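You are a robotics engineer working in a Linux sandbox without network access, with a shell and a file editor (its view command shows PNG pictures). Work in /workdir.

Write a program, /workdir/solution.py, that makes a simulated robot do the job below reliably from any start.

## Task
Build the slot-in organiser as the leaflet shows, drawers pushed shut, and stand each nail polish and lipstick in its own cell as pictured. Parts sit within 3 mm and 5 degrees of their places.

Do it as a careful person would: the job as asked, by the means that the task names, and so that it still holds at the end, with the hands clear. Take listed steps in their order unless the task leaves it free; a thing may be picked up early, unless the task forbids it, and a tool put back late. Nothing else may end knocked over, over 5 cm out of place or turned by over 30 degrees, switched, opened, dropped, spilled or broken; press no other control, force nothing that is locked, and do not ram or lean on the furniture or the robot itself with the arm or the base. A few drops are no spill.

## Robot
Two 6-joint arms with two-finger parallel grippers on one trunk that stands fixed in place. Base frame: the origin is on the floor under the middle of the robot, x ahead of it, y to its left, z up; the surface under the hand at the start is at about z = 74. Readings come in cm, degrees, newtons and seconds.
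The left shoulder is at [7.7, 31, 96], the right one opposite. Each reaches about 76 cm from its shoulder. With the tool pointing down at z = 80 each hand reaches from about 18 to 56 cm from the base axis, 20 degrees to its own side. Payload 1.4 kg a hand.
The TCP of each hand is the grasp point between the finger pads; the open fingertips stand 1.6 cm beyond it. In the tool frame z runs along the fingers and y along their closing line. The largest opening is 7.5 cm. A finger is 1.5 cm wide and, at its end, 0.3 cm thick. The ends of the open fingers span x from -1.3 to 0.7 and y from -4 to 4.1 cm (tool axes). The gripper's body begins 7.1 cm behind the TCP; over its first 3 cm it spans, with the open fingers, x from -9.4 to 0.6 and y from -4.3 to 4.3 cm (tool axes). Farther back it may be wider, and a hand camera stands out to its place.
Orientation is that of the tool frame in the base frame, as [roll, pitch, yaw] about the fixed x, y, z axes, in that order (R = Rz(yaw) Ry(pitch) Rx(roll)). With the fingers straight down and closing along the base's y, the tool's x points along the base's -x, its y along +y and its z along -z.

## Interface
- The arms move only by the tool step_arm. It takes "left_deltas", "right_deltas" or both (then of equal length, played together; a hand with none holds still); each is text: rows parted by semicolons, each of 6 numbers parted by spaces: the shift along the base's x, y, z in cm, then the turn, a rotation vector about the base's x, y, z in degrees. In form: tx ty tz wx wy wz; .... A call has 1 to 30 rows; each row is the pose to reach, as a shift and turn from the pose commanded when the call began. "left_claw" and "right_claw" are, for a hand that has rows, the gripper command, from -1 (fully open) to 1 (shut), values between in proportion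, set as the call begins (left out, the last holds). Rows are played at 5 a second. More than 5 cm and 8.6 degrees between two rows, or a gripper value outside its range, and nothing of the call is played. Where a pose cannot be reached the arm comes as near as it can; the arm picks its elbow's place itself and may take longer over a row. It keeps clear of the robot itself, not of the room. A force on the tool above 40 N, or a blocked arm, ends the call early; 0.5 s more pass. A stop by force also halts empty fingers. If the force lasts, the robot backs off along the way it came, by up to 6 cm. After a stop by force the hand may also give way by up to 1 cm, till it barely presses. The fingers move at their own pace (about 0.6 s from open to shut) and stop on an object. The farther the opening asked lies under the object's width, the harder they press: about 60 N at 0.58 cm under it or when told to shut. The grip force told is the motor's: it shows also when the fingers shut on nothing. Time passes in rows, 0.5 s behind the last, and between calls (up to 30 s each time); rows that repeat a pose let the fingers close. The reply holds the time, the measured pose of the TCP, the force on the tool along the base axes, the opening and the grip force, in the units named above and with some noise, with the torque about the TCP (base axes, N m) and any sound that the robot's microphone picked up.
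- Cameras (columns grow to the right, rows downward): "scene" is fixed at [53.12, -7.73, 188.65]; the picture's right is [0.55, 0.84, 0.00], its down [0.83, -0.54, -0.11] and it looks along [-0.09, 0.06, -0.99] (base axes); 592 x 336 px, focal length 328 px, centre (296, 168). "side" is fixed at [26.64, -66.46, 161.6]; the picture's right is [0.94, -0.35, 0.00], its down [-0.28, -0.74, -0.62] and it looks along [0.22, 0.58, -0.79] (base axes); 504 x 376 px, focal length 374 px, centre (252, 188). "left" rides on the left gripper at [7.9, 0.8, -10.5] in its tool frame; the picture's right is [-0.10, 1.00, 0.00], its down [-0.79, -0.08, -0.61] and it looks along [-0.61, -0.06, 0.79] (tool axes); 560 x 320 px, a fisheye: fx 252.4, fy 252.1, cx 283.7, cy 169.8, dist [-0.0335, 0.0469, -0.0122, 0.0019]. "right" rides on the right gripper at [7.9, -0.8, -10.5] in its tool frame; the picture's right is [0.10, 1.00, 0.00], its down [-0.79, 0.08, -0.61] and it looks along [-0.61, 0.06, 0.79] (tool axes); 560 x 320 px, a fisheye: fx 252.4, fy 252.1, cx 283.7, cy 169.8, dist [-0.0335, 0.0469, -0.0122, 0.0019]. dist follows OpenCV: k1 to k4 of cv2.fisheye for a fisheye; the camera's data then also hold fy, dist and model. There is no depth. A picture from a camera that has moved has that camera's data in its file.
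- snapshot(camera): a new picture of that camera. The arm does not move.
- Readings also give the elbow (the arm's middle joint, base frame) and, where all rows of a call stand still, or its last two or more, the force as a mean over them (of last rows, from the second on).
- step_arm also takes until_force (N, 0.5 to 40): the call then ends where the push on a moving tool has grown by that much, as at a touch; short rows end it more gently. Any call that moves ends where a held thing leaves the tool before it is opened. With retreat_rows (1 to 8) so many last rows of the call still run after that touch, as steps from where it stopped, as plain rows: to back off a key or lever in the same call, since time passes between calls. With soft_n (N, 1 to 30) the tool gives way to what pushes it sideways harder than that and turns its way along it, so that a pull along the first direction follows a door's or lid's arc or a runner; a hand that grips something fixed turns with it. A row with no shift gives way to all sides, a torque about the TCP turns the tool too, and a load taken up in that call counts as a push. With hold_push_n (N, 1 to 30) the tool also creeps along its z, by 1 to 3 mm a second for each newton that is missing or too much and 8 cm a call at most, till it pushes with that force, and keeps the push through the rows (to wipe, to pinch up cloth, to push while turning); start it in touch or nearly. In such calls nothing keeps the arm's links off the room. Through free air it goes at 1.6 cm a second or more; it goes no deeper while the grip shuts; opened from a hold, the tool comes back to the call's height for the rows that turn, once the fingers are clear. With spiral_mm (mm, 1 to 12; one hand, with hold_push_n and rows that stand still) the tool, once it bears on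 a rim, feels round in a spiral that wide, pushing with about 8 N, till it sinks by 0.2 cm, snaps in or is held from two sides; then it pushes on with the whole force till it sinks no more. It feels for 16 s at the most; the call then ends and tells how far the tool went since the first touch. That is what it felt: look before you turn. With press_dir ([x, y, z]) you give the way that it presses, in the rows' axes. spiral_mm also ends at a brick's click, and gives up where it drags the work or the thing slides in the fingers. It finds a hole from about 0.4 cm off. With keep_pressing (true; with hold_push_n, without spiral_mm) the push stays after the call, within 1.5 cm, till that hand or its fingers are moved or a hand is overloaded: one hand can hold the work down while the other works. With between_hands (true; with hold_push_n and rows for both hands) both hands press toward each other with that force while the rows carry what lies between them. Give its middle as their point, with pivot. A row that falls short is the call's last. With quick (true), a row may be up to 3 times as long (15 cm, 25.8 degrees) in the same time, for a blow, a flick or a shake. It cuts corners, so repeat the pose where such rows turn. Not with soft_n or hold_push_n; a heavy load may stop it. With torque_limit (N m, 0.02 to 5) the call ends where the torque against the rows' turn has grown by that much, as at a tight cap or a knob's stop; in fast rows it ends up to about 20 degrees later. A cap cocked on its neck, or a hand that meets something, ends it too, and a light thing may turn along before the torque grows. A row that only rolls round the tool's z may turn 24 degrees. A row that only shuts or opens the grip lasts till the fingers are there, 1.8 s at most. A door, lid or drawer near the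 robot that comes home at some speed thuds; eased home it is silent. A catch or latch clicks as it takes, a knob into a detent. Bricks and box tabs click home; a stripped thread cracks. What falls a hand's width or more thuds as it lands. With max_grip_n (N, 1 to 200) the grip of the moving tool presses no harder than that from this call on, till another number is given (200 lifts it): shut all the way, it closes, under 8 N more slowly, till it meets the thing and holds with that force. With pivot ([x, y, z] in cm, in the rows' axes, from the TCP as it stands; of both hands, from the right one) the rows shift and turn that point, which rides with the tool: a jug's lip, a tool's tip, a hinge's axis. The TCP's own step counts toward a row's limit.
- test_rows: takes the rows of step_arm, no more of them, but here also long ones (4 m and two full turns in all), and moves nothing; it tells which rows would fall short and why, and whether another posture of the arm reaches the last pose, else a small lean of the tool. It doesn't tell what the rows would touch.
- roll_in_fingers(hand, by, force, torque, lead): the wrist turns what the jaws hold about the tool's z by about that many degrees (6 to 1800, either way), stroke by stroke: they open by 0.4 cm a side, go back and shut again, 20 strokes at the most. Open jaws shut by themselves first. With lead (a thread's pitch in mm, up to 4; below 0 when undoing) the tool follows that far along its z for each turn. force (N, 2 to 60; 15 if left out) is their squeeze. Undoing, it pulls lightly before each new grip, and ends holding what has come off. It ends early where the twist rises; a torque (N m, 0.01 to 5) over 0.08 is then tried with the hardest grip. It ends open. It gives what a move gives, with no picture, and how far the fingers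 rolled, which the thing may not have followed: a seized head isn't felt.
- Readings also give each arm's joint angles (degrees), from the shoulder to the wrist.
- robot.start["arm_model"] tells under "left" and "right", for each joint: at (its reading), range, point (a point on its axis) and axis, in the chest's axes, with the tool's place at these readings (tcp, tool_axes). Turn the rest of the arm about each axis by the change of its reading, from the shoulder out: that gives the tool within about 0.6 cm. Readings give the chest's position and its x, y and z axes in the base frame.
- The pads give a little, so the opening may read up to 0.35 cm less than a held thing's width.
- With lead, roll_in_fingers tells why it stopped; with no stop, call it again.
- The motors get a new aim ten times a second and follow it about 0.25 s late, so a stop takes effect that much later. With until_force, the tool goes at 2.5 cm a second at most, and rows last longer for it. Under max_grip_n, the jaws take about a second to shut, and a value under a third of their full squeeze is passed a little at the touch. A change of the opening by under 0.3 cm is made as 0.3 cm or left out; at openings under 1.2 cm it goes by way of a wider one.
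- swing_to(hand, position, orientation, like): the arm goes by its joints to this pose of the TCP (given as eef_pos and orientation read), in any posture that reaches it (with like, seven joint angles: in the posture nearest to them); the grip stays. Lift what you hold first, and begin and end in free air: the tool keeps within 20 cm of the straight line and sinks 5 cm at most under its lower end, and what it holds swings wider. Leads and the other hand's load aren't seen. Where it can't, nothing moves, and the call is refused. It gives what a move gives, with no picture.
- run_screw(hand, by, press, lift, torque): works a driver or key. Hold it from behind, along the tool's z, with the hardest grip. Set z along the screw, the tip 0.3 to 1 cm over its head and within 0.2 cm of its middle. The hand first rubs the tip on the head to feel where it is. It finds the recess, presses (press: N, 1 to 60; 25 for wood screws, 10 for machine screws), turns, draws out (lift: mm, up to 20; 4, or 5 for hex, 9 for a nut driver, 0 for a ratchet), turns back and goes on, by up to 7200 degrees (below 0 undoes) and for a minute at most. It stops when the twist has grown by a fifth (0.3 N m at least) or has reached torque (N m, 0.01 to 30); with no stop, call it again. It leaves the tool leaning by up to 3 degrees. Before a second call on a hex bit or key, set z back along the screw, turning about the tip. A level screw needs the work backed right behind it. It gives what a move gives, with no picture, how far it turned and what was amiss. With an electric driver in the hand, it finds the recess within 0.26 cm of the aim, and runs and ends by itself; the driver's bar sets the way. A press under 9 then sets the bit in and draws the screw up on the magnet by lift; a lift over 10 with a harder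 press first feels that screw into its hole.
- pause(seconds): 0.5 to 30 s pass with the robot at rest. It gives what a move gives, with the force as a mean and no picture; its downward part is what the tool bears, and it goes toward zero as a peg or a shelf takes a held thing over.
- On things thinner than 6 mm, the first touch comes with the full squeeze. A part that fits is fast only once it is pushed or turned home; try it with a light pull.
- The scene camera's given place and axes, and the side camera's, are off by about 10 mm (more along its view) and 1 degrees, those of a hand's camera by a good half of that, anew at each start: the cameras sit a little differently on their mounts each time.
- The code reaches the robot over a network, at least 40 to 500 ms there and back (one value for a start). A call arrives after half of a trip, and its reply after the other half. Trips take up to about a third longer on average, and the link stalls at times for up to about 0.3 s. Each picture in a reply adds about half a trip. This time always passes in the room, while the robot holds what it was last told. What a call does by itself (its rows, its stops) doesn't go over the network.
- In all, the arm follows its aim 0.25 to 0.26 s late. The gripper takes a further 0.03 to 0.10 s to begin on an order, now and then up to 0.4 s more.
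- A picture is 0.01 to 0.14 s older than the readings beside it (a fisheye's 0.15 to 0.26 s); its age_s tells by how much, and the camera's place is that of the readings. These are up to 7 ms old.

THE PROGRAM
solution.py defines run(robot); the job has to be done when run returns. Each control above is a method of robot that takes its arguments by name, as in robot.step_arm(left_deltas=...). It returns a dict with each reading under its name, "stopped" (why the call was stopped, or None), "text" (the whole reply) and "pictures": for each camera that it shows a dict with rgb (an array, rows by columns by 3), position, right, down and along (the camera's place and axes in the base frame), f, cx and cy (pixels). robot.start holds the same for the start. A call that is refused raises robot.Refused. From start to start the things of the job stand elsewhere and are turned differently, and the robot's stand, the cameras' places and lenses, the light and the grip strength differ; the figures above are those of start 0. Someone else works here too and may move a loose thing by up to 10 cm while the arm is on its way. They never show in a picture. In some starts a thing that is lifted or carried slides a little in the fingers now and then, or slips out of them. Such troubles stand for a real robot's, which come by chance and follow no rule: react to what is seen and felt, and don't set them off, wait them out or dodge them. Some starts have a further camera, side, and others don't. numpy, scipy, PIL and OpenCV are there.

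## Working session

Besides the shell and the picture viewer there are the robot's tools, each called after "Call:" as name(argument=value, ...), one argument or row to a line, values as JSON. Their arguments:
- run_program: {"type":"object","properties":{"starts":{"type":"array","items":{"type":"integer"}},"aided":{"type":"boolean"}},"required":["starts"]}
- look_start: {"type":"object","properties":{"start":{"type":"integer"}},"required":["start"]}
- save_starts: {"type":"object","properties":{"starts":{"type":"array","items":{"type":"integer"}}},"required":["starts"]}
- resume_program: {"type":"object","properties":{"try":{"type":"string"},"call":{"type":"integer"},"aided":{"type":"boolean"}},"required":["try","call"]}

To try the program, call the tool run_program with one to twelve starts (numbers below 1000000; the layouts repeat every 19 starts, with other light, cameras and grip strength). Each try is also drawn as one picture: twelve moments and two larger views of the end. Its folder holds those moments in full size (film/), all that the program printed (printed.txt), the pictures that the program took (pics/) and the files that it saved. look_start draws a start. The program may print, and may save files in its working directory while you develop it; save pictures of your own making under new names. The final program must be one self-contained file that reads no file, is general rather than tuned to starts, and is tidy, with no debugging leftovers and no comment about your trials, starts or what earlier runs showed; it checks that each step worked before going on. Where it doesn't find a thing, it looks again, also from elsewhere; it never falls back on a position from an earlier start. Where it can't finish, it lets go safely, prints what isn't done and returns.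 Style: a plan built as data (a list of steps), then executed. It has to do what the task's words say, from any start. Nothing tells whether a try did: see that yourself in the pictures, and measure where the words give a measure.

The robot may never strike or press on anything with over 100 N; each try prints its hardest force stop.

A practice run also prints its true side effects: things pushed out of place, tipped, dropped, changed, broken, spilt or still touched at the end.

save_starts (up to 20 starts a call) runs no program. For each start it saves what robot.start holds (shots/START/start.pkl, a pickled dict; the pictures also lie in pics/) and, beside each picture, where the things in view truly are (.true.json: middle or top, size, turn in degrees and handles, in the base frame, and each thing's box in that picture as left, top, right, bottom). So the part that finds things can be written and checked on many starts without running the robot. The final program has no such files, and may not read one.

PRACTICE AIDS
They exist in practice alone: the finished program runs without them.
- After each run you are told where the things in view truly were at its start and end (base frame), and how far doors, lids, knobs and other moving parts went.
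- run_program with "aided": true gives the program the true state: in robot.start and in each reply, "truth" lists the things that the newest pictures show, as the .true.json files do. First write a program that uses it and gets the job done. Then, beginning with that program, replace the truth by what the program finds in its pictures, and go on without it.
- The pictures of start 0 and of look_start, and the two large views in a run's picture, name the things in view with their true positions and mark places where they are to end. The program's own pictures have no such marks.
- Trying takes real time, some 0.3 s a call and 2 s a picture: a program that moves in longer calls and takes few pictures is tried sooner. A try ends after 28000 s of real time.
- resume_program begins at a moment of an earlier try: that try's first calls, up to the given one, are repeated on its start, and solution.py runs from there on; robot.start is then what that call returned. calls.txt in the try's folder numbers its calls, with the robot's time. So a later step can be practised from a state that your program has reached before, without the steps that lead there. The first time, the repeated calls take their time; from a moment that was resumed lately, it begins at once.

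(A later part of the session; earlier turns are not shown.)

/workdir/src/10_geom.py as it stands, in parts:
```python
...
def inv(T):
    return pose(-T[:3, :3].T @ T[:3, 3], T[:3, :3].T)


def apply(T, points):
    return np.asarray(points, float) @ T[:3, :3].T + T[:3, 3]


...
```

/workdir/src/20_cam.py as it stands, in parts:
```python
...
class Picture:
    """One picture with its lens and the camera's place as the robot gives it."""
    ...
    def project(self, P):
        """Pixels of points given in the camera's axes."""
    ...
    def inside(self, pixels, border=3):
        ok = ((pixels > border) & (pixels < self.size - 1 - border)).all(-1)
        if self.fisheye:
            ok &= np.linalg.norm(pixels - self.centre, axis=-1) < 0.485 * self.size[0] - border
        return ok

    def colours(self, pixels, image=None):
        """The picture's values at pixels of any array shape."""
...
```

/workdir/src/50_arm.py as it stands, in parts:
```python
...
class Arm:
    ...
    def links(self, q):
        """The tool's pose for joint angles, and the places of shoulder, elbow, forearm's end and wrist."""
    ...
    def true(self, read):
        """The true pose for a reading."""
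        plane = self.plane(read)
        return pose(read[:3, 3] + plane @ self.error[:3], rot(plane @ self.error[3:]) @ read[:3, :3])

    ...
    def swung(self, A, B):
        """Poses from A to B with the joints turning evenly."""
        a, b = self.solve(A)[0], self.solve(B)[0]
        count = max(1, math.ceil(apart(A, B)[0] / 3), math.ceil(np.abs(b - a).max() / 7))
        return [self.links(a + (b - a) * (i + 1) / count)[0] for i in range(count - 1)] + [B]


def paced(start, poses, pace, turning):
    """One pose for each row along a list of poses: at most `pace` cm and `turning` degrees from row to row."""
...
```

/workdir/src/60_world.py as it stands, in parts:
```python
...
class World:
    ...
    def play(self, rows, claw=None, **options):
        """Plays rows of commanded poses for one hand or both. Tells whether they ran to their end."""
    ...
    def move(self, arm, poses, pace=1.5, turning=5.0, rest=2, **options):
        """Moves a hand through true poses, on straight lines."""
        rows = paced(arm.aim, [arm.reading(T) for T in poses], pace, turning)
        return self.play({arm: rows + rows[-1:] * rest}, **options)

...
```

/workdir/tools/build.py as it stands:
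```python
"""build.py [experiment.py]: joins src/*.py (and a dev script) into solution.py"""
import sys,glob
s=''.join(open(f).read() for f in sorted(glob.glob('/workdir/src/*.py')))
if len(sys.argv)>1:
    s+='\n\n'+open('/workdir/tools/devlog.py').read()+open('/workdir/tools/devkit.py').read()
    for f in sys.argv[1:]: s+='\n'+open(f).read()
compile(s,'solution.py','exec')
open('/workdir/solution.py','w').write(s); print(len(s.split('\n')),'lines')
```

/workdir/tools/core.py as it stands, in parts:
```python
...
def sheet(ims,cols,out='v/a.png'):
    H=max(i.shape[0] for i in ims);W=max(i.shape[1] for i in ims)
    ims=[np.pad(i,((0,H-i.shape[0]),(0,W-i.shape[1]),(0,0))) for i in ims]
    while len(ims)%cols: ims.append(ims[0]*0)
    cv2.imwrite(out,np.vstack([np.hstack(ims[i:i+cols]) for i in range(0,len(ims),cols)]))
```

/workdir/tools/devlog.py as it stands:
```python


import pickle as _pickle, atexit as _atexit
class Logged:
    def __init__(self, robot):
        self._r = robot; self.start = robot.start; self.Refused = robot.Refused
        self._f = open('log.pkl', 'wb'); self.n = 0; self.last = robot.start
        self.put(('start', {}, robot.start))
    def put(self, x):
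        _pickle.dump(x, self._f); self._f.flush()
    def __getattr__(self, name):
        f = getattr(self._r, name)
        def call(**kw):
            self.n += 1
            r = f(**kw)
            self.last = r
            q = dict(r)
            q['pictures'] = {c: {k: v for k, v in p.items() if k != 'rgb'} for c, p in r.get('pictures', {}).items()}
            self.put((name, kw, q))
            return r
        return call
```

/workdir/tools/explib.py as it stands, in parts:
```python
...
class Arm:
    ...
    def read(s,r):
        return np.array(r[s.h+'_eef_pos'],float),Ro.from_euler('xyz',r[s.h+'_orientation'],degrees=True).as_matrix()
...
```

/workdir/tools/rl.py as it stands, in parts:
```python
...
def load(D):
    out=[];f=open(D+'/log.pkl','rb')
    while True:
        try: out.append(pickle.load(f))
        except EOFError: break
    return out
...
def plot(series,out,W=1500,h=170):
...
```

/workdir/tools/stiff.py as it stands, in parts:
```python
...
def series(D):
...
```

```bash
cd /workdir && ls start0/pics shots/0 shots/0/pics runs/004_start0 && cat tools/core.py tools/mont.py tools/tab.py && python3 -c "
import json;d=json.load(open('shots/0/pics/000_scene.true.json'));print(json.dumps(d)[:3000])"
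```

```text
runs/004_start0:
base0.pkl
base0.png
base1.pkl
base1.png
base2.pkl
base2.png
base3.pkl
base3.png
calls.txt
deck0.pkl
deck0.png
deck1.pkl
deck1.png
deck2.pkl
deck2.png
draw0.pkl
draw0.png
draw1.pkl
draw1.png
film
film.png
leaf0.pkl
leaf0.png
leaf1.pkl
leaf1.png
leaf2.pkl
leaf2.png
leaf3.pkl
leaf3.png
leaf4.pkl
leaf4.png
leaf5.pkl
leaf5.png
leaf6.pkl
leaf6.png
leaf7.pkl
leaf7.png
leaf8.pkl
leaf8.png
pics
printed.txt
rack0.pkl
rack0.png
rack1.pkl
rack1.png
rack2.pkl
rack2.png
rack3.pkl
rack3.png
rack4.pkl
rack4.png
rack5.pkl
rack5.png
rack6.pkl
rack6.png
rack7.pkl
rack7.png
solution.py

shots/0:
pics
start.pkl

shots/0/pics:
000_left.json
000_left.png
000_left.true.json
000_right.json
000_right.png
000_right.true.json
000_scene.json
000_scene.png
000_scene.true.json
000_side.json
000_side.png
000_side.true.json

start0/pics:
000_left.json
000_left.png
000_right.json
000_right.png
000_scene.json
000_scene.png
000_side.json
000_side.png
import sys,pickle,glob,time; sys.path.insert(0,'/workdir/tools')
for _f in sorted(glob.glob('/workdir/src/*.py')): exec(compile(open(_f).read(),_f,'exec'))
from rl import *
np.set_printoptions(precision=3,suppress=True,linewidth=170)
def toolT(r,h): return pose(r[h+'_eef_pos'],Rotation.from_euler('xyz',r[h+'_orientation'],degrees=True).as_matrix())
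def overlay(fit,view,sc=3,rot180=True,crop=None):
    im=cv2.resize(np.clip(view.what.rgb,0,255).astype(np.uint8)[:,:,::-1],None,fx=sc,fy=sc,interpolation=cv2.INTER_CUBIC)
    pts=[]
    for e in fit.edges:
        if e.view is not view: continue
        d,s=e.nearest(0.8); px=view.what.project(apply(inv(view.T)@e.body.T,e.p)); pts.append(px)
        for q,dd,ss in zip(px,d,s):
            ok=abs(dd)<1 and ss>.2
            cv2.circle(im,tuple(np.rint(((q+.5)*sc-.5)*16).astype(int).tolist()),20 if sc<4 else 28,(0,200,0) if ok else (0,0,255),-1,cv2.LINE_AA,4)
    if crop and pts:
        P=np.vstack(pts); lo=np.maximum(P.min(0)-crop,0)*sc; hi=(P.max(0)+crop)*sc
        im=im[int(lo[1]):int(hi[1]),int(lo[0]):int(hi[0])]
    return im[::-1,::-1].copy() if rot180 else im
def sheet(ims,cols,out='v/a.png'):
    H=max(i.shape[0] for i in ims);W=max(i.shape[1] for i in ims)
    ims=[np.pad(i,((0,H-i.shape[0]),(0,W-i.shape[1]),(0,0))) for i in ims]
    while len(ims)%cols: ims.append(ims[0]*0)
    cv2.imwrite(out,np.vstack([np.hstack(ims[i:i+cols]) for i in range(0,len(ims),cols)]))
import sys,cv2,numpy as np
# usage: mont.py out scale cols rot files...
out,sc,cols,rot=sys.argv[1],float(sys.argv[2]),int(sys.argv[3]),int(sys.argv[4])
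ims=[]
for f in sys.argv[5:]:
    im=cv2.imread(f)
    if im is None: continue
    if rot: im=im[::-1,::-1].copy()
    im=cv2.resize(im,None,fx=sc,fy=sc,interpolation=cv2.INTER_CUBIC if sc>1 else cv2.INTER_AREA)
    cv2.putText(im,f.split('/')[-1][:-4],(5,18),0,0.55,(0,255,255),2)
    ims.append(im)
H=max(i.shape[0] for i in ims);W=max(i.shape[1] for i in ims)
ims=[np.pad(i,((0,H-i.shape[0]),(0,W-i.shape[1]),(0,0))) for i in ims]
while len(ims)%cols: ims.append(ims[0]*0)
cv2.imwrite(out,np.vstack([np.hstack(ims[i:i+cols]) for i in range(0,len(ims),cols)]))
import json,glob,pickle,sys
import numpy as np
def things(s):
    out={}
    for f in glob.glob(f'shots/{s}/pics/*.true.json'):
        for t in json.load(open(f))['things']:
            out[(t['name'],tuple(t['centre']))]=t
    return list(out.values())
if __name__=='__main__':
  for s in range(19):
    T=things(s)
    def g(n): return ' '.join('(%.1f,%.1f,%.1f|%d)'%(*t['centre'],t['yaw']) for t in T if n in t['name'])
    print(s,'base',g('base'),'back',g('back'),'deck',g('deck'),'drawer',g('drawer'))
  names=set()
  for s in range(19):
    T=things(s)
    for t in T: names.add((t['name'],tuple(t['size']),tuple(k for k in t if k not in ('name','centre','size','yaw','tilt','foot_top_z','box'))))
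    print(s,' '.join('%s(%.0f,%.0f,%.1f)'%(t['name'][:3],*t['centre']) for t in T if 'polish' in t['name'] or 'lipst' in t['name']))
  for n in sorted(names): print(n)
  for s in range(19):
    d=pickle.load(open(f'shots/{s}/start.pkl','rb'))
    p=d['pictures']['scene']
    print(s,d['left_eef_pos'],d['right_eef_pos'],d['chest position'],p['position'],p['f'],p['rgb'].shape,d['pictures']['left']['f'],d['pictures']['left']['rgb'].shape,d['pictures']['right']['f'])
{"time_s": 0.0, "things": [{"name": "organiser base", "centre": [51.7, -5.2, 75.0], "size": [21.4, 11.6, 2.0], "yaw": 14.0, "tilt": 0, "foot_top_z": [74.0, 76.0], "box": [268, 163, 335, 229]}, {"name": "back panel", "centre": [63.7, 26.5, 77.5], "size": [20.2, 0.6, 6.0], "yaw": -90.0, "tilt": 0, "foot_top_z": [74.5, 80.5], "box": [372, 158, 426, 192]}, {"name": "side panel", "centre": [59.3, 32.8, 77.5], "size": [9.8, 0.6, 6.0], "yaw": -90.0, "tilt": 0, "foot_top_z": [74.5, 80.5], "box": [392, 145, 421, 164]}, {"name": "side panel", "centre": [59.3, 20.2, 77.5], "size": [9.8, 0.6, 6.0], "yaw": -90.0, "tilt": 0, "foot_top_z": [74.5, 80.5], "box": [362, 165, 391, 183]}, {"name": "small drawer", "centre": [47.7, -30.5, 76.7], "size": [8.2, 9.8, 4.4], "yaw": -90.0, "tilt": 0, "foot_top_z": [74.5, 78.9], "box": [216, 212, 251, 245]}, {"name": "small drawer", "centre": [47.7, -42.5, 76.7], "size": [8.2, 9.8, 4.4], "yaw": -90.0, "tilt": 0, "foot_top_z": [74.5, 78.9], "box": [185, 231, 221, 265]}, {"name": "top deck", "centre": [60.5, -36.5, 76.2], "size": [21.4, 11.6, 3.4], "yaw": -90.0, "tilt": 0, "foot_top_z": [74.5, 77.9], "box": [203, 236, 274, 300]}, {"name": "long divider", "centre": [54.9, 26.5, 76.0], "size": [17.7, 0.4, 3.0], "yaw": -90.0, "tilt": 0, "foot_top_z": [74.5, 77.5], "box": [361, 140, 405, 169]}, {"name":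 "short divider", "centre": [50.7, 32.5, 76.0], "size": [8.3, 0.4, 3.0], "yaw": -90.0, "tilt": 0, "foot_top_z": [74.5, 77.5], "box": [379, 128, 401, 143]}, {"name": "short divider", "centre": [50.7, 20.5, 76.0], "size": [8.3, 0.4, 3.0], "yaw": -90.0, "tilt": 0, "foot_top_z": [74.5, 77.5], "box": [351, 146, 373, 161]}, {"name": "short divider", "centre": [46.5, 26.5, 76.0], "size": [8.3, 0.4, 3.0], "yaw": -90.0, "tilt": 0, "foot_top_z": [74.5, 77.5], "box": [359, 127, 380, 142]}, {"name": "teal nail polish", "centre": [33.6, -36.9, 78.0], "size": [3.1, 3.0, 8.0], "yaw": 130.0, "tilt": 0, "foot_top_z": [74.0, 82.0], "box": [188, 197, 202, 206]}, {"name": "yellow nail polish", "centre": [41.2, -21.6, 78.0], "size": [3.1, 3.0, 8.0], "yaw": -24.0, "tilt": 0, "foot_top_z": [74.0, 82.0], "box": [240, 191, 250, 200]}, {"name": "blue nail polish", "centre": [33.9, -42.9, 78.0], "size": [3.1, 3.0, 8.0], "yaw": -93.0, "tilt": 0, "foot_top_z": [74.0, 82.0], "box": [173, 207, 188, 216]}, {"name": "green nail polish", "centre": [39.7, -37.6, 78.5], "size": [3.1, 3.0, 8.0], "yaw": -81.0, "tilt": 0, "foot_top_z": [74.5, 82.5], "box": [196, 213, 209, 222]}, {"name": "red lipstick", "centre": [55.0, 12.0, 77.7], "size": [2.2, 2.2, 7.4], "yaw": 39.0, "tilt": 0, "foot_top_z": [74.0, 81.4], "box": [344, 172, 354, 181]}]}
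```

View /workdir/start0/pics/000_side.png

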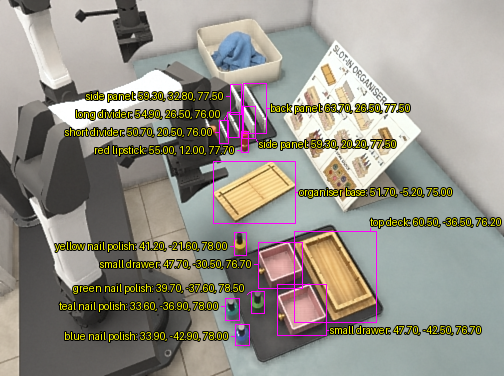

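```bash
cd /workdir && python3 - <<'E'
import pickle,cv2,numpy as np
exec(open('tools/core.py').read())
ims=[]
for s in range(19):
    d=pickle.load(open(f'shots/{s}/start.pkl','rb'))
    p=Picture(d['pictures']['scene'])
    xs=np.arange(95,15,-0.25); ys=np.arange(70,-80,-0.25)
    P=np.stack(np.meshgrid(xs,ys,indexing='ij')+[np.full((len(xs),len(ys)),76.)],-1) if isinstance(np.meshgrid(xs,ys),list) else np.stack(list(np.meshgrid(xs,ys,indexing='ij'))+[np.full((len(xs),len(ys)),76.)],-1)
    px=p.project(apply(inv(p.T),P)); im=p.colours(px)*p.inside(px,0)[...,None]
    im=np.ascontiguousarray(im[:,:,::-1]).astype(np.uint8); cv2.putText(im,str(s)+(' side' if 'side' in d['pictures'] else ''),(5,20),0,.7,(0,255,255),2); ims.append(im)
sheet(ims[:9],3,'v/a.png'); sheet(ims[9:],3,'v/b.png')
E
```

```text
(no output)
```

View /workdir/v/a.png

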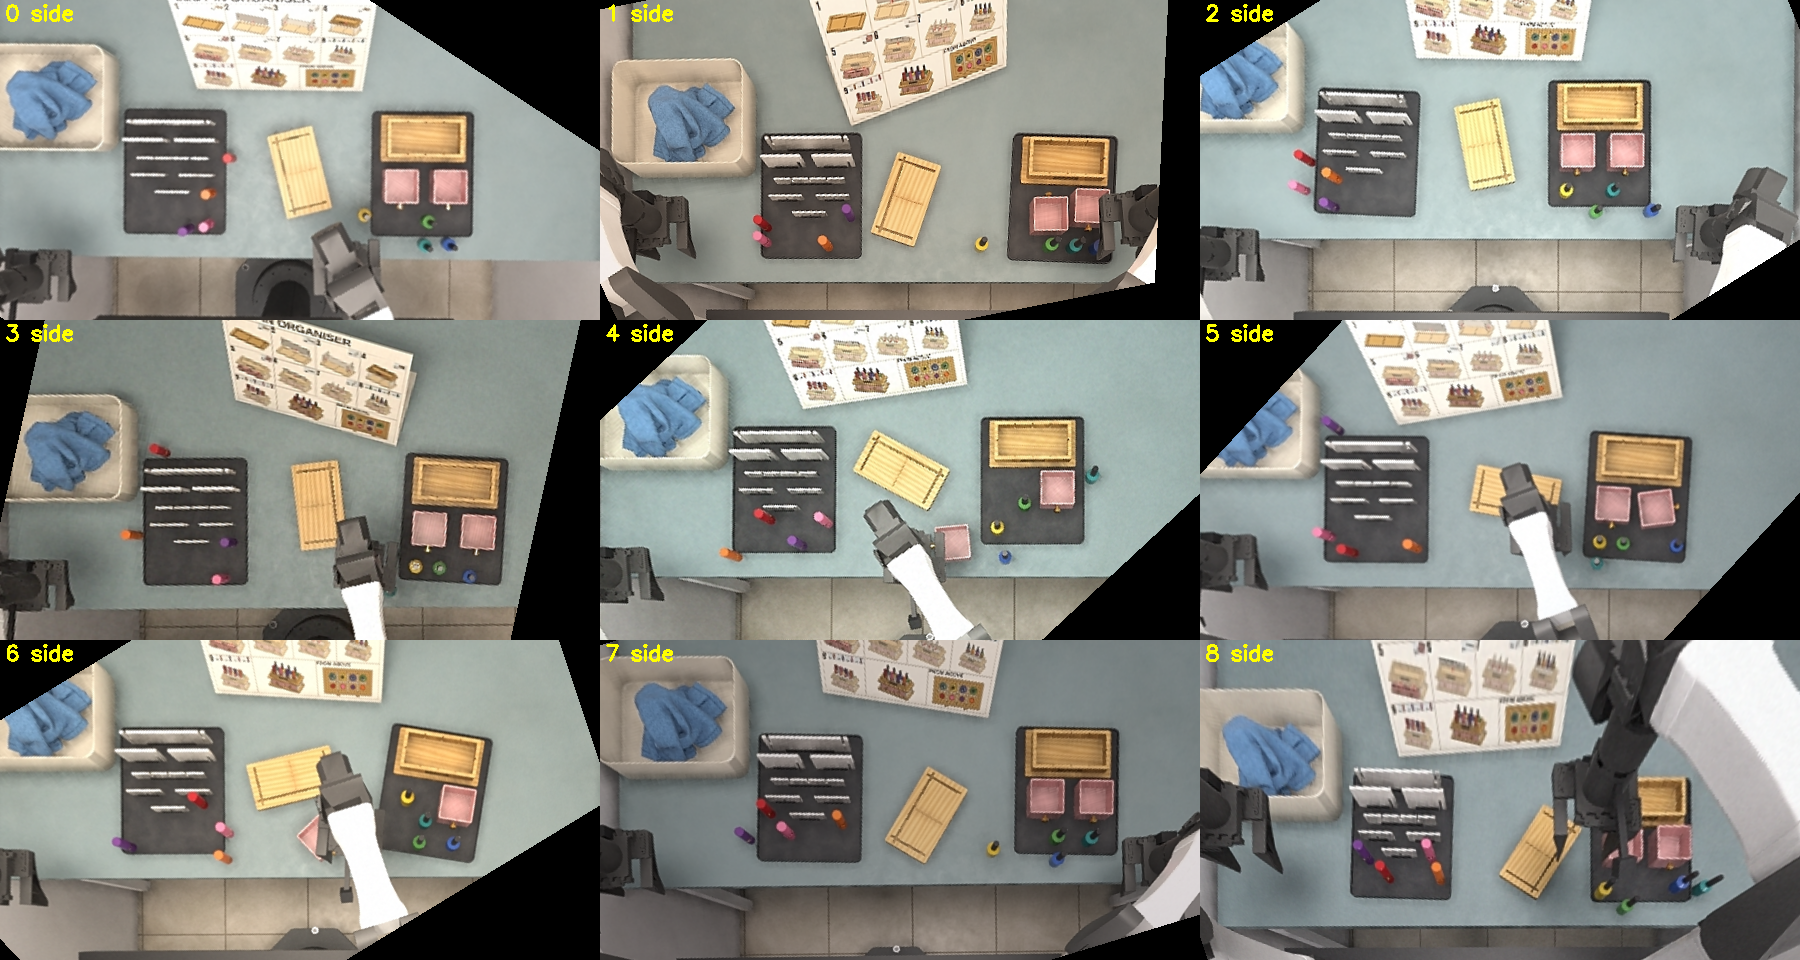

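View /workdir/v/b.png

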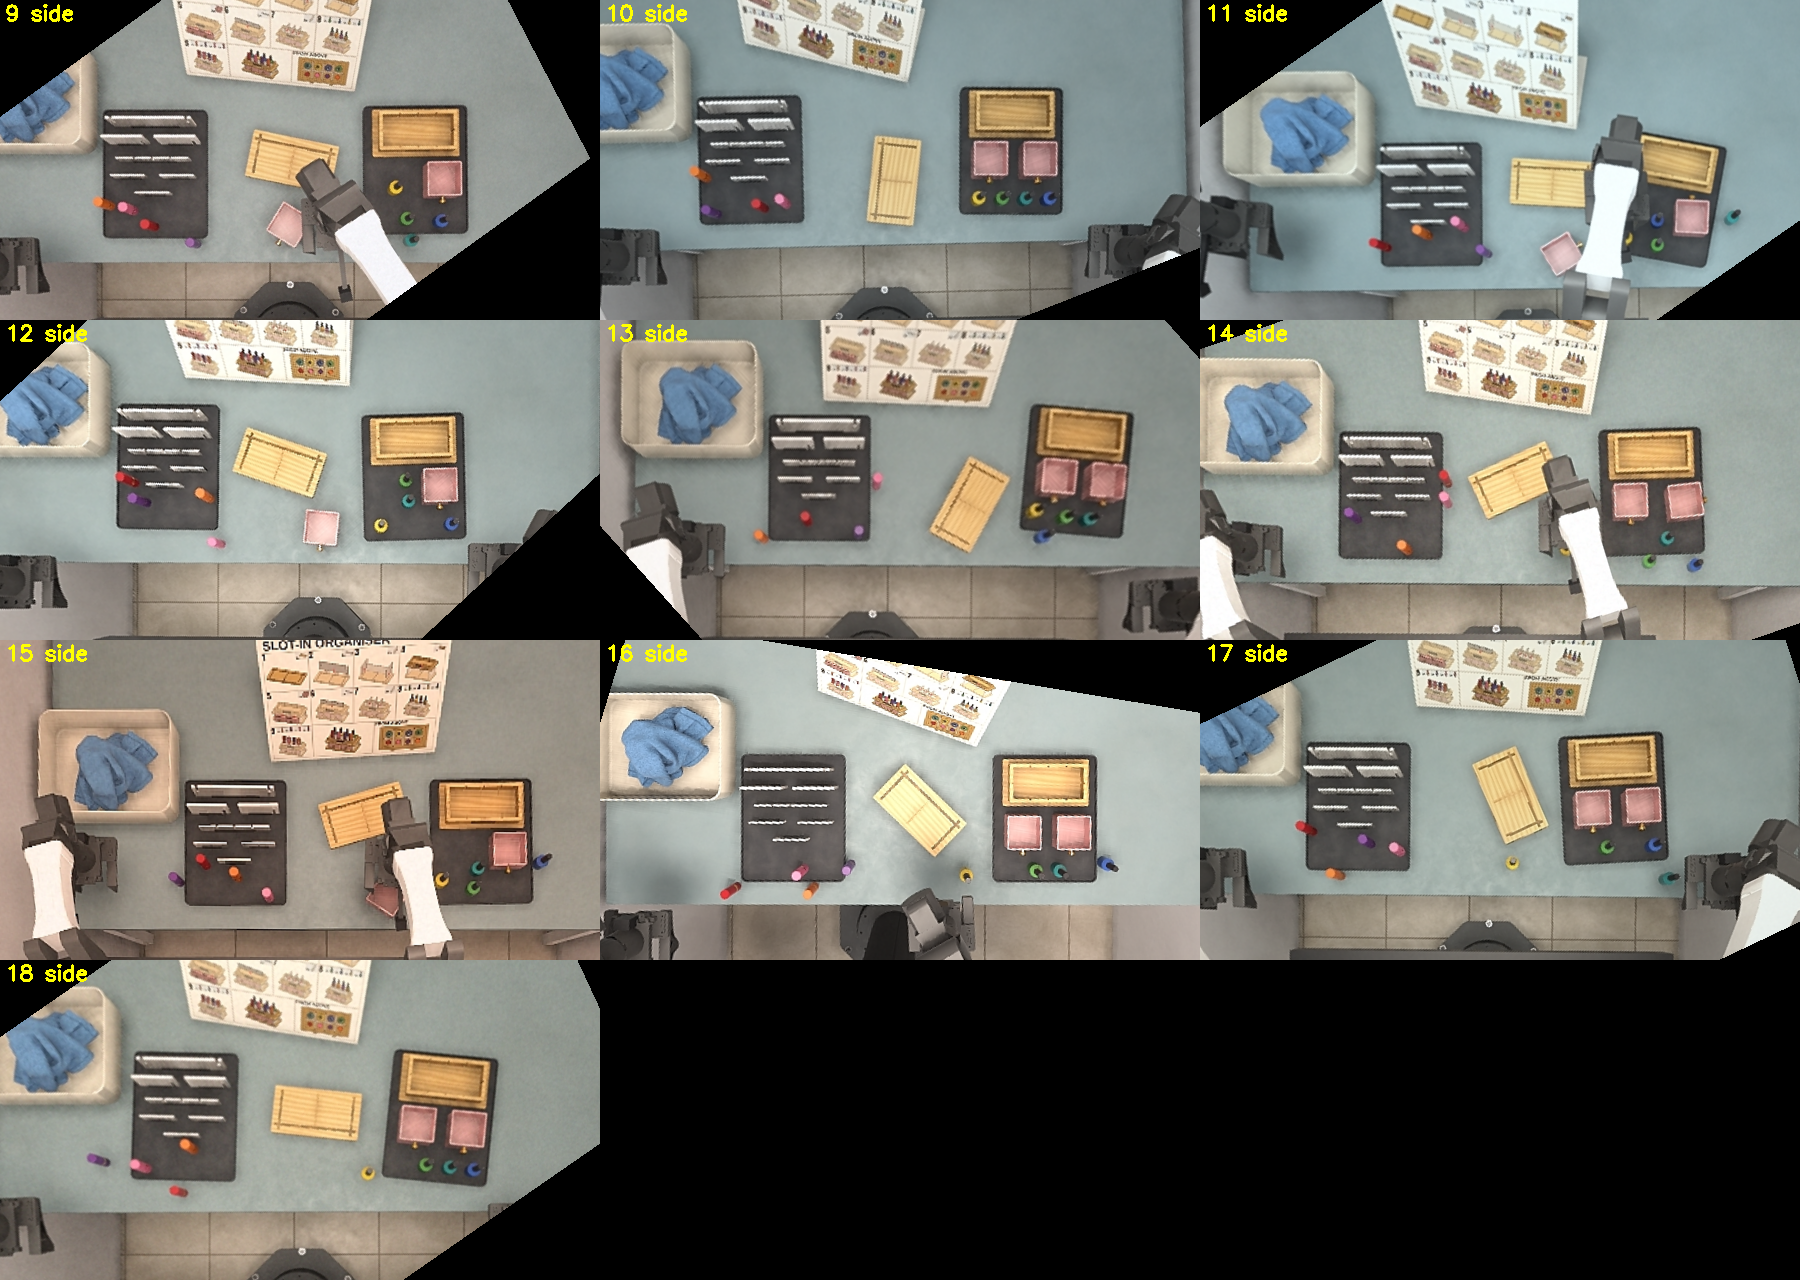

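```bash
cd /workdir && cat tools/rl.py tools/stiff.py && ls runs/*/log.pkl
```

```text
import pickle,cv2,json,numpy as np
def load(D):
    out=[];f=open(D+'/log.pkl','rb')
    while True:
        try: out.append(pickle.load(f))
        except EOFError: break
    return out
def picdata(D,n,cam):
    d=json.load(open(f'{D}/pics/{n:03d}_{cam}.json')); d['rgb']=cv2.imread(f'{D}/pics/{n:03d}_{cam}.png')[:,:,::-1]
    return d
def plot(series,out,W=1500,h=170):
    ims=[]
    cols=[(200,0,0),(0,0,220),(0,150,0),(0,140,200),(150,0,150)]
    for name,ys in series:
        im=np.full((h,W,3),255,np.uint8); lo=min(np.nanmin(y) for y in ys); hi=max(np.nanmax(y) for y in ys)+1e-9
        if lo<0<hi: cv2.line(im,(0,int(h-8-(0-lo)/(hi-lo)*(h-16))),(W,int(h-8-(0-lo)/(hi-lo)*(h-16))),(200,200,200))
        for y,c in zip(ys,cols):
            pts=np.c_[np.linspace(60,W-10,len(y)),h-8-(np.array(y)-lo)/(hi-lo)*(h-16)].astype(np.int32)
            cv2.polylines(im,[pts],False,c,1,cv2.LINE_AA)
            for p in pts: cv2.circle(im,tuple(int(x) for x in p),2,c,-1)
        cv2.putText(im,'%.2f'%hi,(2,14),0,.45,(0,0,0));cv2.putText(im,'%.2f'%lo,(2,h-4),0,.45,(0,0,0));cv2.putText(im,name,(2,h//2),0,.5,(0,0,0)); im[-1]=0
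        ims.append(im)
    cv2.imwrite(out,np.vstack(ims))
import glob,os
def picfiles(D,L=None):
    L=L or load(D)
    fs=sorted((f for f in glob.glob(D+'/pics/*.png') if not os.path.basename(f).startswith('000_')),key=lambda f:int(os.path.basename(f).split('_')[0]))
    ns=[n for n,(name,kw,r) in enumerate(L) if name=='snapshot']
    return dict(zip(ns,fs[len(fs)-len(ns):] if len(fs)>=len(ns) else fs))
def getpic(D,L,n,files=None):
    files=files or picfiles(D,L)
    cam=L[n][1]['camera']; d=dict(L[n][2]['pictures'][cam]); d['rgb']=cv2.imread(files[n])[:,:,::-1]
    return d
def reading(L,n):
    while 'time_s' not in L[n][2]: n-=1
    return L[n][2]
from core import *
def series(D):
    L=load(D); arms={h:Arm(h,L[0][2]) for h in ('left','right')}; out=[]
    for n,(name,kw,r) in enumerate(L):
        if name!='step_arm': continue
        for h,a in arms.items():
            a.take(r)
            if h+'_deltas' in kw:
                d=np.array(kw[h+'_deltas'].split(';')[-1].split(),float)
                if r['stopped'] or 'as far as' in r['text']: a.aim=a.read.copy(); a.bad=True
                else: a.aim=pose(a.aim[:3,3]+d[:3],rot(d[3:])@a.aim[:3,:3])
                if getattr(a,'bad',0): continue
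                q=a.solve(a.read)[0]; J=a.jacobian(q)
                tau=J[:3].T@a.force/RAD/100+J[3:].T@np.array(r[h+'_moment'])
                out.append((n,h,q,a.solve(a.aim)[0]-q,tau,a.force,a.read))
    return out
if __name__=='__main__':
    d=pickle.load(open('shots/0/start.pkl','rb'))
    for h in('left','right'):
        a=Arm(h,d); q=np.array([10,30,80,40,70,20.]); T=a.links(q)[0]
        N=np.array([np.r_[a.links(q+e)[0][:3,3]-T[:3,3],rotvec(a.links(q+e)[0][:3,:3]@T[:3,:3].T)]/1e-3 for e in np.eye(6)*1e-3]).T
        print(np.abs(N-a.jacobian(q)).max())
    S=sum([series(D) for D in sys.argv[1:]],[])
    dq=np.array([s[3] for s in S]); tau=np.array([s[4] for s in S])
    for j in range(6):
        A=np.c_[dq[:,j],np.ones(len(S))]; x=np.linalg.lstsq(A,tau[:,j],rcond=None)[0]
        print(j,'k Nm/rad %.1f'%(-x[0]/RAD),'off %.3f'%x[1],'res %.3f'%(tau[:,j]-A@x).std(),'dq range',dq[:,j].min().round(2),dq[:,j].max().round(2))
    plot([(f'q{j}',[dq[:,j]/dq[:,j].std(),-tau[:,j]/tau[:,j].std()]) for j in range(6)],'v/a.png',1200,130)
runs/005_start0/log.pkl
runs/006_start0/log.pkl
runs/007_start0/log.pkl
runs/007_start12/log.pkl
runs/007_start7/log.pkl
```

```bash
cd /workdir && cat > /tmp/a.py <<'E'
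import sys; sys.path.insert(0,'/workdir/tools')
from stiff import *
np.set_printoptions(precision=2,suppress=True,linewidth=200)
for D in ['runs/005_start0','runs/007_start12']:
    S=series(D); prev={}
    for n,h,q,dq,tau,F,T in S[:45]:
        mv=q-prev.get(h,q); prev[h]=q
        print(n,h[0],'q',q.round(0),'mv',mv.round(1),'lag',dq)
E
python3 /tmp/a.py
```

```text
1 r q [ 32.   4. 106.  24. 114.  22.] mv [0. 0. 0. 0. 0. 0.] lag [ 0.25 -0.14  0.22 -0.1   0.21  0.15]
2 l q [ 10.  -7. 118.  19.  97.   6.] mv [0. 0. 0. 0. 0. 0.] lag [-0.01  0.19  0.23 -0.31  0.03 -0.12]
3 l q [ 10.  -7. 118.  19.  97.   6.] mv [-0.1 -0.   0.1 -0.1 -0.1 -0. ] lag [ 0.04  0.22  0.13 -0.23  0.17 -0.09]
5 r q [ 32.   4. 106.  24. 114.  22.] mv [ 0.1  0.1 -0.   0.1 -0.   0.1] lag [ 0.12 -0.21  0.24 -0.17  0.23  0.09]
7 l q [ 10.  -7. 118.  19.  97.   6.] mv [-0.   0.1  0.1 -0.1 -0.   0. ] lag [ 0.05  0.15  0.05 -0.18  0.18 -0.1 ]
9 r q [ 32.   4. 106.  24. 114.  22.] mv [ 0.   0.  -0.1  0.1  0.1  0.1] lag [ 0.11 -0.25  0.29 -0.32  0.17  0.02]
11 l q [ 10.  -7. 118.  19.  97.   6.] mv [ 0.   0.   0.1 -0.1  0.   0. ] lag [ 0.05  0.14 -0.01 -0.11  0.18 -0.1 ]
13 r q [ 32.   4. 106.  24. 114.  22.] mv [-0. -0. -0.  0. -0. -0.] lag [ 0.13 -0.24  0.29 -0.33  0.18  0.04]
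15 l q [ 10.  -7. 118.  19.  97.   6.] mv [-0.  -0.   0.  -0.  -0.1 -0.1] lag [ 0.06  0.14 -0.02 -0.1   0.27 -0.02]
17 r q [ 32.   4. 106.  24. 114.  22.] mv [-0.  0. -0.  0. -0. -0.] lag [ 0.15 -0.24  0.32 -0.35  0.19  0.05]
19 l q [ 10.  -7. 118.  19.  97.   6.] mv [ 0.  0. -0.  0.  0.  0.] lag [ 0.04  0.14 -0.01 -0.1   0.25 -0.03]
21 r q [ 32.   4. 106.  24. 114.  22.] mv [ 0. -0. -0.  0.  0.  0.] lag [ 0.15 -0.24  0.34 -0.37  0.19  0.05]
23 l q [ 10.  -7. 118.  19.  97.   6.] mv [-0.  -0.   0.   0.   0.1  0. ] lag [ 0.06  0.14 -0.02 -0.11  0.2  -0.08]
25 r q [ 32.   4. 106.  24. 114.  22.] mv [ 0.   0.1 -0.1  0.1  0.1  0.1] lag [ 0.12 -0.29  0.43 -0.45  0.1  -0.05]
27 l q [ 10.  -7. 118.  19.  97.   6.] mv [ 0.2  0.  -0.1  0.   0.2  0.1] lag [-0.09  0.11  0.04 -0.15 -0.02 -0.18]
29 r q [ 32.   4. 106.  24. 114.  22.] mv [ 0.  -0.1  0.2 -0.2 -0.1 -0.1] lag [ 0.09 -0.18  0.25 -0.22  0.21  0.06]
31 r q [ 30.  42.  65.  58.  91. -29.] mv [ -1.4  37.6 -40.9  33.5 -22.7 -51. ] lag [ 0.32  0.13 -0.38  0.38 -0.14 -0.19]
32 r q [ 35.  59.  55.  58.  90. -64.] mv [  5.   16.9 -10.3   0.4  -0.4 -35.1] lag [-0.    0.35 -0.07 -0.07  0.18 -0.32]
34 r q [ 35.  59.  55.  58.  91. -65.] mv [ 0.2  0.5 -0.5 -0.4  0.4 -0.2] lag [ 0.09  0.23  0.16 -0.34  0.39 -0.03]
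35 r q [ 36.  59.  55.  57.  92. -64.] mv [ 0.1  0.1  0.  -0.2  0.7  0.5] lag [ 0.18 -0.09  0.08 -0.28  0.25 -0.01]
37 r q [ 36.  59.  54.  57.  92. -64.] mv [ 0.4 -0.1 -0.4 -0.4  0.2  0.1] lag [ 0.06 -0.22  0.37 -0.39  0.43  0.11]
38 r q [ 36.  59.  54.  57.  92. -64.] mv [ 0.3  0.1 -0.6 -0.3  0.4  0.5] lag [ 0.07 -0.45  0.78 -0.78  0.24  0.05]
40 r q [ 36.  59.  54.  57.  92. -64.] mv [-0.1 -0.1  0.2 -0.   0.2 -0.1] lag [ 0.01 -0.43  0.33 -0.13  0.29  0.1 ]
41 r q [ 36.  59.  54.  56.  93. -64.] mv [-0.2 -0.4  0.4 -0.1  0.6 -0.6] lag [ 0.06 -0.49  0.1   0.07  0.2  -0.03]
43 r q [ 36.  58.  55.  56.  93. -65.] mv [-0.2 -0.5  0.9  0.  -0.1 -0.6] lag [-0.13 -0.21 -0.45  0.45 -0.11  0.02]
44 r q [ 35.  58.  55.  58.  92. -66.] mv [-0.6 -0.3 -0.5  1.2 -0.8 -0.8] lag [ 0.03 -0.31  0.12 -0.07  0.    0.06]
46 r q [ 35.  58.  55.  58.  92. -66.] mv [ 0.3  0.1  0.1  0.4 -0.1 -0.6] lag [ 0.1   0.04  0.2  -0.03 -0.24 -0.03]
47 r q [ 35.  58.  55.  58.  91. -66.] mv [-0.2  0.   0.7 -0.2 -0.6 -0.1] lag [-0.03  0.26 -0.06  0.06 -0.31  0.12]
50 r q [ 35.  58.  56.  58.  91. -66.] mv [-0.2  0.   0.6 -0.4 -0.5  0.5] lag [-0.23  0.36 -0.61  0.17 -0.26  0.11]
51 r q [ 35.  58.  56.  57.  90. -66.] mv [-0.4  0.1 -0.2 -0.3 -0.6  0.1] lag [-0.26  0.41 -0.19 -0.04 -0.27  0.17]
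53 r q [ 34.  59.  55.  57.  90. -65.] mv [-0.1  0.3 -0.5  0.  -0.2  0.5] lag [-0.15  0.28  0.2  -0.56 -0.31  0.22]
54 r q [ 34.  58.  56.  57.  89. -65.] mv [-0.3 -0.2  0.1 -0.  -0.5  0.6] lag [-0.04  0.08 -0.23 -0.29 -0.05  0.24]
56 r q [ 34.  58.  56.  57.  89. -64.] mv [-0.3 -0.1  0.  -0.  -0.6  0.5] lag [-0.09 -0.19 -0.59  0.45 -0.2   0.28]
57 r q [ 34.  58.  56.  58.  89. -64.] mv [ 0.1 -0.3  0.   0.9 -0.   0.3] lag [ 0.01 -0.31 -0.37  0.05 -0.36  0.35]
59 r q [ 34.  58.  55.  58.  89. -64.] mv [ 0.3  0.2 -0.3  0.3  0.1  0.2] lag [ 0.16 -0.23  0.07 -0.11  0.05  0.38]
60 r q [ 34.  58.  55.  58.  89. -63.] mv [ 0.1 -0.  -0.5 -0.4  0.1  0.6] lag [ 0.14  0.    0.61 -0.3   0.07  0.12]
62 r q [ 34.  58.  55.  58.  89. -63.] mv [ 0.1  0.1  0.6 -0.3  0.3 -0.1] lag [ 0.07 -0.06  0.45 -0.52  0.13  0.1 ]
63 r q [ 34.  58.  55.  57.  90. -63.] mv [ 0.   0.1 -0.1 -0.4  0.2 -0.3] lag [ 0.12  0.14  0.66 -0.71  0.34 -0.37]
66 r q [ 35.  59.  56.  56.  90. -64.] mv [ 0.3  0.4  0.6 -1.1  0.4 -0.6] lag [ 0.11  0.15  0.11 -0.25  0.26 -0.02]
67 r q [ 35.  59.  56.  56.  91. -64.] mv [ 0.3  0.4  0.3 -0.4  0.6  0.2] lag [ 0.14  0.07  0.18 -0.17  0.25 -0.  ]
69 r q [ 35.  59.  56.  56.  91. -65.] mv [ 0.4  0.1  0.   0.2  0.7 -0.7] lag [ 0.09  0.32  0.04  0.17  0.16 -0.02]
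70 r q [ 36.  59.  56.  57.  91. -65.] mv [ 0.4  0.1 -0.1  0.6  0.  -0.4] lag [ 0.13  0.48 -0.25  0.12  0.4  -0.26]
72 r q [ 36.  60.  55.  57.  92. -66.] mv [ 0.3  0.5 -1.2  0.2  0.8 -0.7] lag [ 0.04 -0.29  0.83 -0.76  0.14 -0.19]
73 r q [ 36.  59.  56.  56.  92. -66.] mv [ 0.3 -0.5  1.4 -1.1  0.1 -0.3] lag [ 0.04 -0.2  -0.15  0.06  0.18 -0.25]
75 r q [ 36.  59.  56.  56.  93. -66.] mv [ 0.1 -0.1 -0.3  0.4  0.4 -0.2] lag [ 0.09 -0.52 -0.14  0.04  0.47 -0.16]
1 l q [  3.  55.  51.  41.  91. -88.] mv [0. 0. 0. 0. 0. 0.] lag [ 0.25  0.42 -0.21 -0.01  0.16 -0.29]
4 l q [  3.  56.  51.  41.  91. -88.] mv [ 0.1  0.1 -0.2  0.2  0.1 -0.3] lag [ 0.16  0.28 -0.02 -0.16  0.03  0.06]
5 l q [  3.  59.  59.  27.  89. -90.] mv [ -0.5   3.2   7.6 -14.6  -2.3  -1.9] lag [-0.08  0.29  0.42 -0.3   0.03 -0.01]
7 l q [  3.  64.  54.  26.  89. -90.] mv [-0.2  5.2 -4.7 -0.6  0.  -0.2] lag [-0.2   0.38 -0.24 -0.01  0.06 -0.07]
9 l q [  2.  65.  53.  27.  89. -90.] mv [-0.3  1.3 -1.1  0.6  0.1 -0.1] lag [-0.08 -0.26 -0.26  0.1   0.03 -0.09]
11 l q [  2.  65.  52.  28.  89. -90.] mv [-0.  -0.2 -0.3  0.8 -0.  -0. ] lag [-0.05 -0.03  0.04 -0.73  0.05 -0.06]
14 l q [  2.  65.  52.  28.  89. -90.] mv [-0.1 -0.  -0.3  0.7 -0.1 -0.1] lag [-0.06 -0.46  0.24 -0.15  0.1   0.04]
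17 l q [  2.  65.  52.  29.  89. -90.] mv [-0.  -0.1 -0.2  0.4 -0.1  0. ] lag [-0.04 -0.72  0.    0.24  0.19 -0.  ]
20 l q [  2.  65.  52.  29.  89. -90.] mv [-0.  -0.1 -0.   0.2 -0.  -0. ] lag [-0.02 -1.01 -0.43  0.87  0.2   0.01]
23 l q [  2.  64.  52.  31.  89. -90.] mv [ 0.  -0.3 -0.3  1.6 -0.3 -0.1] lag [-0.04 -1.38 -1.1   0.9   0.52  0.16]
26 l q [  2.  64.  51.  31.  89. -90.] mv [ 0.1 -0.2 -0.2  0.8 -0.  -0. ] lag [-0.09 -1.22 -0.85  0.09  0.54  0.21]
28 l q [  2.  59.  56.  36.  88. -91.] mv [ 0.  -5.8  4.5  4.2 -0.6 -0.4] lag [-0.02 -1.83 -0.44 -0.65  0.62  0.38]
31 r q [ 41.  64.  41.  50. 123.  53.] mv [0. 0. 0. 0. 0. 0.] lag [ 0.17  0.65 -1.    0.63  0.15  0.27]
34 r q [ 41.  64.  41.  50. 123.  53.] mv [ 0.   0.  -0.1  0.1  0.   0. ] lag [ 0.13  0.62 -0.93  0.57  0.14  0.22]
35 r q [ 40.  71.  41.  40. 122.  51.] mv [ -1.    7.5  -0.1 -10.3  -0.2  -2. ] lag [-0.1   0.23  0.23 -0.11  0.07 -0.11]
37 r q [ 40.  72.  43.  37. 123.  50.] mv [-0.2  0.4  1.9 -2.9  0.1 -0.3] lag [-0.19  0.78  0.29 -0.02  0.11 -0.01]
39 r q [ 40.  71.  43.  37. 123.  50.] mv [ 0.  -0.   0.2  0.1  0.4 -0.2] lag [-0.22  0.82  0.13 -0.09 -0.25  0.18]
```

```bash
cd /workdir && cat > exp/e2.py <<'E'
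def run(robot):
    global VERBOSE
    VERBOSE=False
    robot=Logged(robot); w=World(robot); L,R=w.arms
    qs={L:np.array([10,25,75,60,90,20.]),R:np.array([15,45,50,60,95,-30.])}
    def goto(dq,rest,n=3):
        w.play({a:paced(a.aim,[a.links(qs[a]+dq)[0]],2,5)+[a.links(qs[a]+dq)[0]]*rest for a in w.arms})
    for a in w.arms:
        print(a.links(qs[a])[0][:3,3]); w.move(a,a.swung(a.T,a.links(qs[a])[0]),3,7,3)
    for j in range(6):
        e=np.eye(6)[j]
        for x in (-4,-1,0,.3,.6,.9,1.2,1.5,1.2,.9,.6,.3,0,-.3,-.6,-.9,-1.2,-.9,-.6,-.3,0,.3,4,0):
            goto(e*x,4)
    for x in (-4,0,4,0):
        goto(np.ones(6)*x,0)
        for i in range(8): goto(np.ones(6)*x,0)
E
python3 tools/build.py exp/e2.py
```

```text
1104 lines
```

Call:
run_program(
  starts=[0,7],
)

```text
start 0: the program ran to its end; ended at 268 s after 182 calls; force stops 0; side effects: none; picture: runs/008_start0/film.png
truly, at the start (base frame, cm): organiser base middle [51.7, -5.2, 75.0], turned 14.0 degrees; back panel middle [63.7, 26.5, 77.5], turned -90.0 degrees; side panel middle [59.3, 32.8, 77.5], turned -90.0 degrees; side panel middle [59.3, 20.2, 77.5], turned -90.0 degrees; small drawer middle [47.7, -30.5, 76.7], turned -90.0 degrees; small drawer middle [47.7, -42.5, 76.7], turned -90.0 degrees; top deck middle [60.5, -36.5, 76.2], turned -90.0 degrees; long divider middle [54.9, 26.5, 76.0], turned -90.0 degrees; short divider middle [50.7, 32.5, 76.0], turned -90.0 degrees; short divider middle [50.7, 20.5, 76.0], turned -90.0 degrees; short divider middle [46.5, 26.5, 76.0], turned -90.0 degrees; teal nail polish middle [33.6, -36.9, 78.0], turned 130.0 degrees; yellow nail polish middle [41.2, -21.6, 78.0], turned -24.0 degrees; blue nail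 polish middle [33.9, -42.9, 78.0], turned -93.0 degrees; green nail polish middle [39.7, -37.6, 78.5], turned -81.0 degrees; red lipstick middle [55.0, 12.0, 77.7], turned 39.0 degrees
truly, at the end (base frame, cm): organiser base middle [51.7, -5.2, 75.0], turned 14.0 degrees; back panel middle [63.7, 26.5, 77.5], turned -90.0 degrees; side panel middle [59.3, 32.8, 77.5], turned -90.0 degrees; side panel middle [59.3, 20.2, 77.5], turned -90.0 degrees; small drawer middle [47.7, -30.5, 76.7], turned -90.0 degrees; small drawer middle [47.7, -42.5, 76.7], turned -90.0 degrees; top deck middle [60.5, -36.5, 76.2], turned -90.0 degrees; long divider middle [54.9, 26.5, 76.0], turned -90.0 degrees; short divider middle [50.7, 32.5, 76.0], turned -90.0 degrees; short divider middle [50.7, 20.5, 76.0], turned -90.0 degrees; short divider middle [46.5, 26.5, 76.0], turned -90.0 degrees; teal nail polish middle [33.6, -36.9, 78.0], turned 130.0 degrees; yellow nail polish middle [41.2, -21.6, 78.0], turned -24.0 degrees; blue nail polish middle [33.9, -42.9, 78.0], turned -93.0 degrees; green nail polish middle [39.7, -37.6, 78.5], turned -81.0 degrees; red lipstick middle [55.0, 12.0, 77.7], turned 39.0 degrees
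[47.75 21.11 97.59]
[ 57.36 -20.01  95.35]

start 7: the program ran to its end; ended at 334 s after 182 calls; force stops 0; side effects: none; picture: runs/008_start7/film.png
truly, at the start (base frame, cm): organiser base middle [51.5, -13.1, 75.0], turned -31.0 degrees; back panel middle [68.6, 15.6, 77.5], turned -91.0 degrees; side panel middle [64.4, 22.0, 77.5], turned -91.0 degrees; side panel middle [64.0, 9.4, 77.5], turned -91.0 degrees; small drawer middle [54.0, -42.5, 76.7], turned -92.0 degrees; small drawer middle [53.6, -54.5, 76.7], turned -92.0 degrees; top deck middle [66.6, -48.9, 76.2], turned -92.0 degrees; long divider middle [59.8, 15.8, 76.0], turned -91.0 degrees; short divider middle [55.7, 21.9, 76.0], turned -91.0 degrees; short divider middle [55.4, 9.9, 76.0], turned -91.0 degrees; short divider middle [51.4, 16.1, 76.0], turned -91.0 degrees; teal nail polish middle [44.8, -53.6, 78.5], turned -95.0 degrees; yellow nail polish middle [42.5, -29.5, 78.0], turned 44.0 degrees; blue nail polish middle [39.9, -45.4, 78.0], turned -90.0 degrees; green nail polish middle [45.3, -45.4, 78.5], turned -92.0 degrees; red lipstick middle [52.4, 25.6, 78.2], turned 171.0 degrees
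truly, at the end (base frame, cm): organiser base middle [51.5, -13.1, 75.0], turned -31.0 degrees; back panel middle [68.6, 15.6, 77.5], turned -91.0 degrees; side panel middle [64.4, 22.0, 77.5], turned -91.0 degrees; side panel middle [64.0, 9.4, 77.5], turned -91.0 degrees; small drawer middle [54.0, -42.5, 76.7], turned -92.0 degrees; small drawer middle [53.6, -54.5, 76.7], turned -92.0 degrees; top deck middle [66.6, -48.9, 76.2], turned -92.0 degrees; long divider middle [59.8, 15.8, 76.0], turned -91.0 degrees; short divider middle [55.7, 21.9, 76.0], turned -91.0 degrees; short divider middle [55.4, 9.9, 76.0], turned -91.0 degrees; short divider middle [51.4, 16.1, 76.0], turned -91.0 degrees; teal nail polish middle [44.8, -53.6, 78.5], turned -95.0 degrees; yellow nail polish middle [42.5, -29.5, 78.0], turned 44.0 degrees; blue nail polish middle [39.9, -45.4, 78.0], turned -90.0 degrees; green nail polish middle [45.3, -45.4, 78.5], turned -92.0 degrees; red lipstick middle [52.4, 25.6, 78.2], turned 171.0 degrees
[47.75 21.11 97.59]
[ 57.36 -20.01  95.35]
```

```bash
cd /workdir && cat > /tmp/a.py <<'E'
import sys; sys.path.insert(0,'/workdir/tools')
from stiff import *
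np.set_printoptions(precision=2,suppress=True,linewidth=200)
ser=[]
SS={D:series(D) for D in ['runs/008_start0','runs/008_start7']}
for j in range(6):
  ys=[]
  for D,S in SS.items():
    for h in ('left','right'):
        s=[x for x in S if x[1]==h][1:]
        ys.append(np.array([x[3][j] for x in s]))
  ser.append((f'q{j}',ys))
plot(ser,'v/a.png',1700,150)
E
python3 /tmp/a.py
```

```text
(no output)
```

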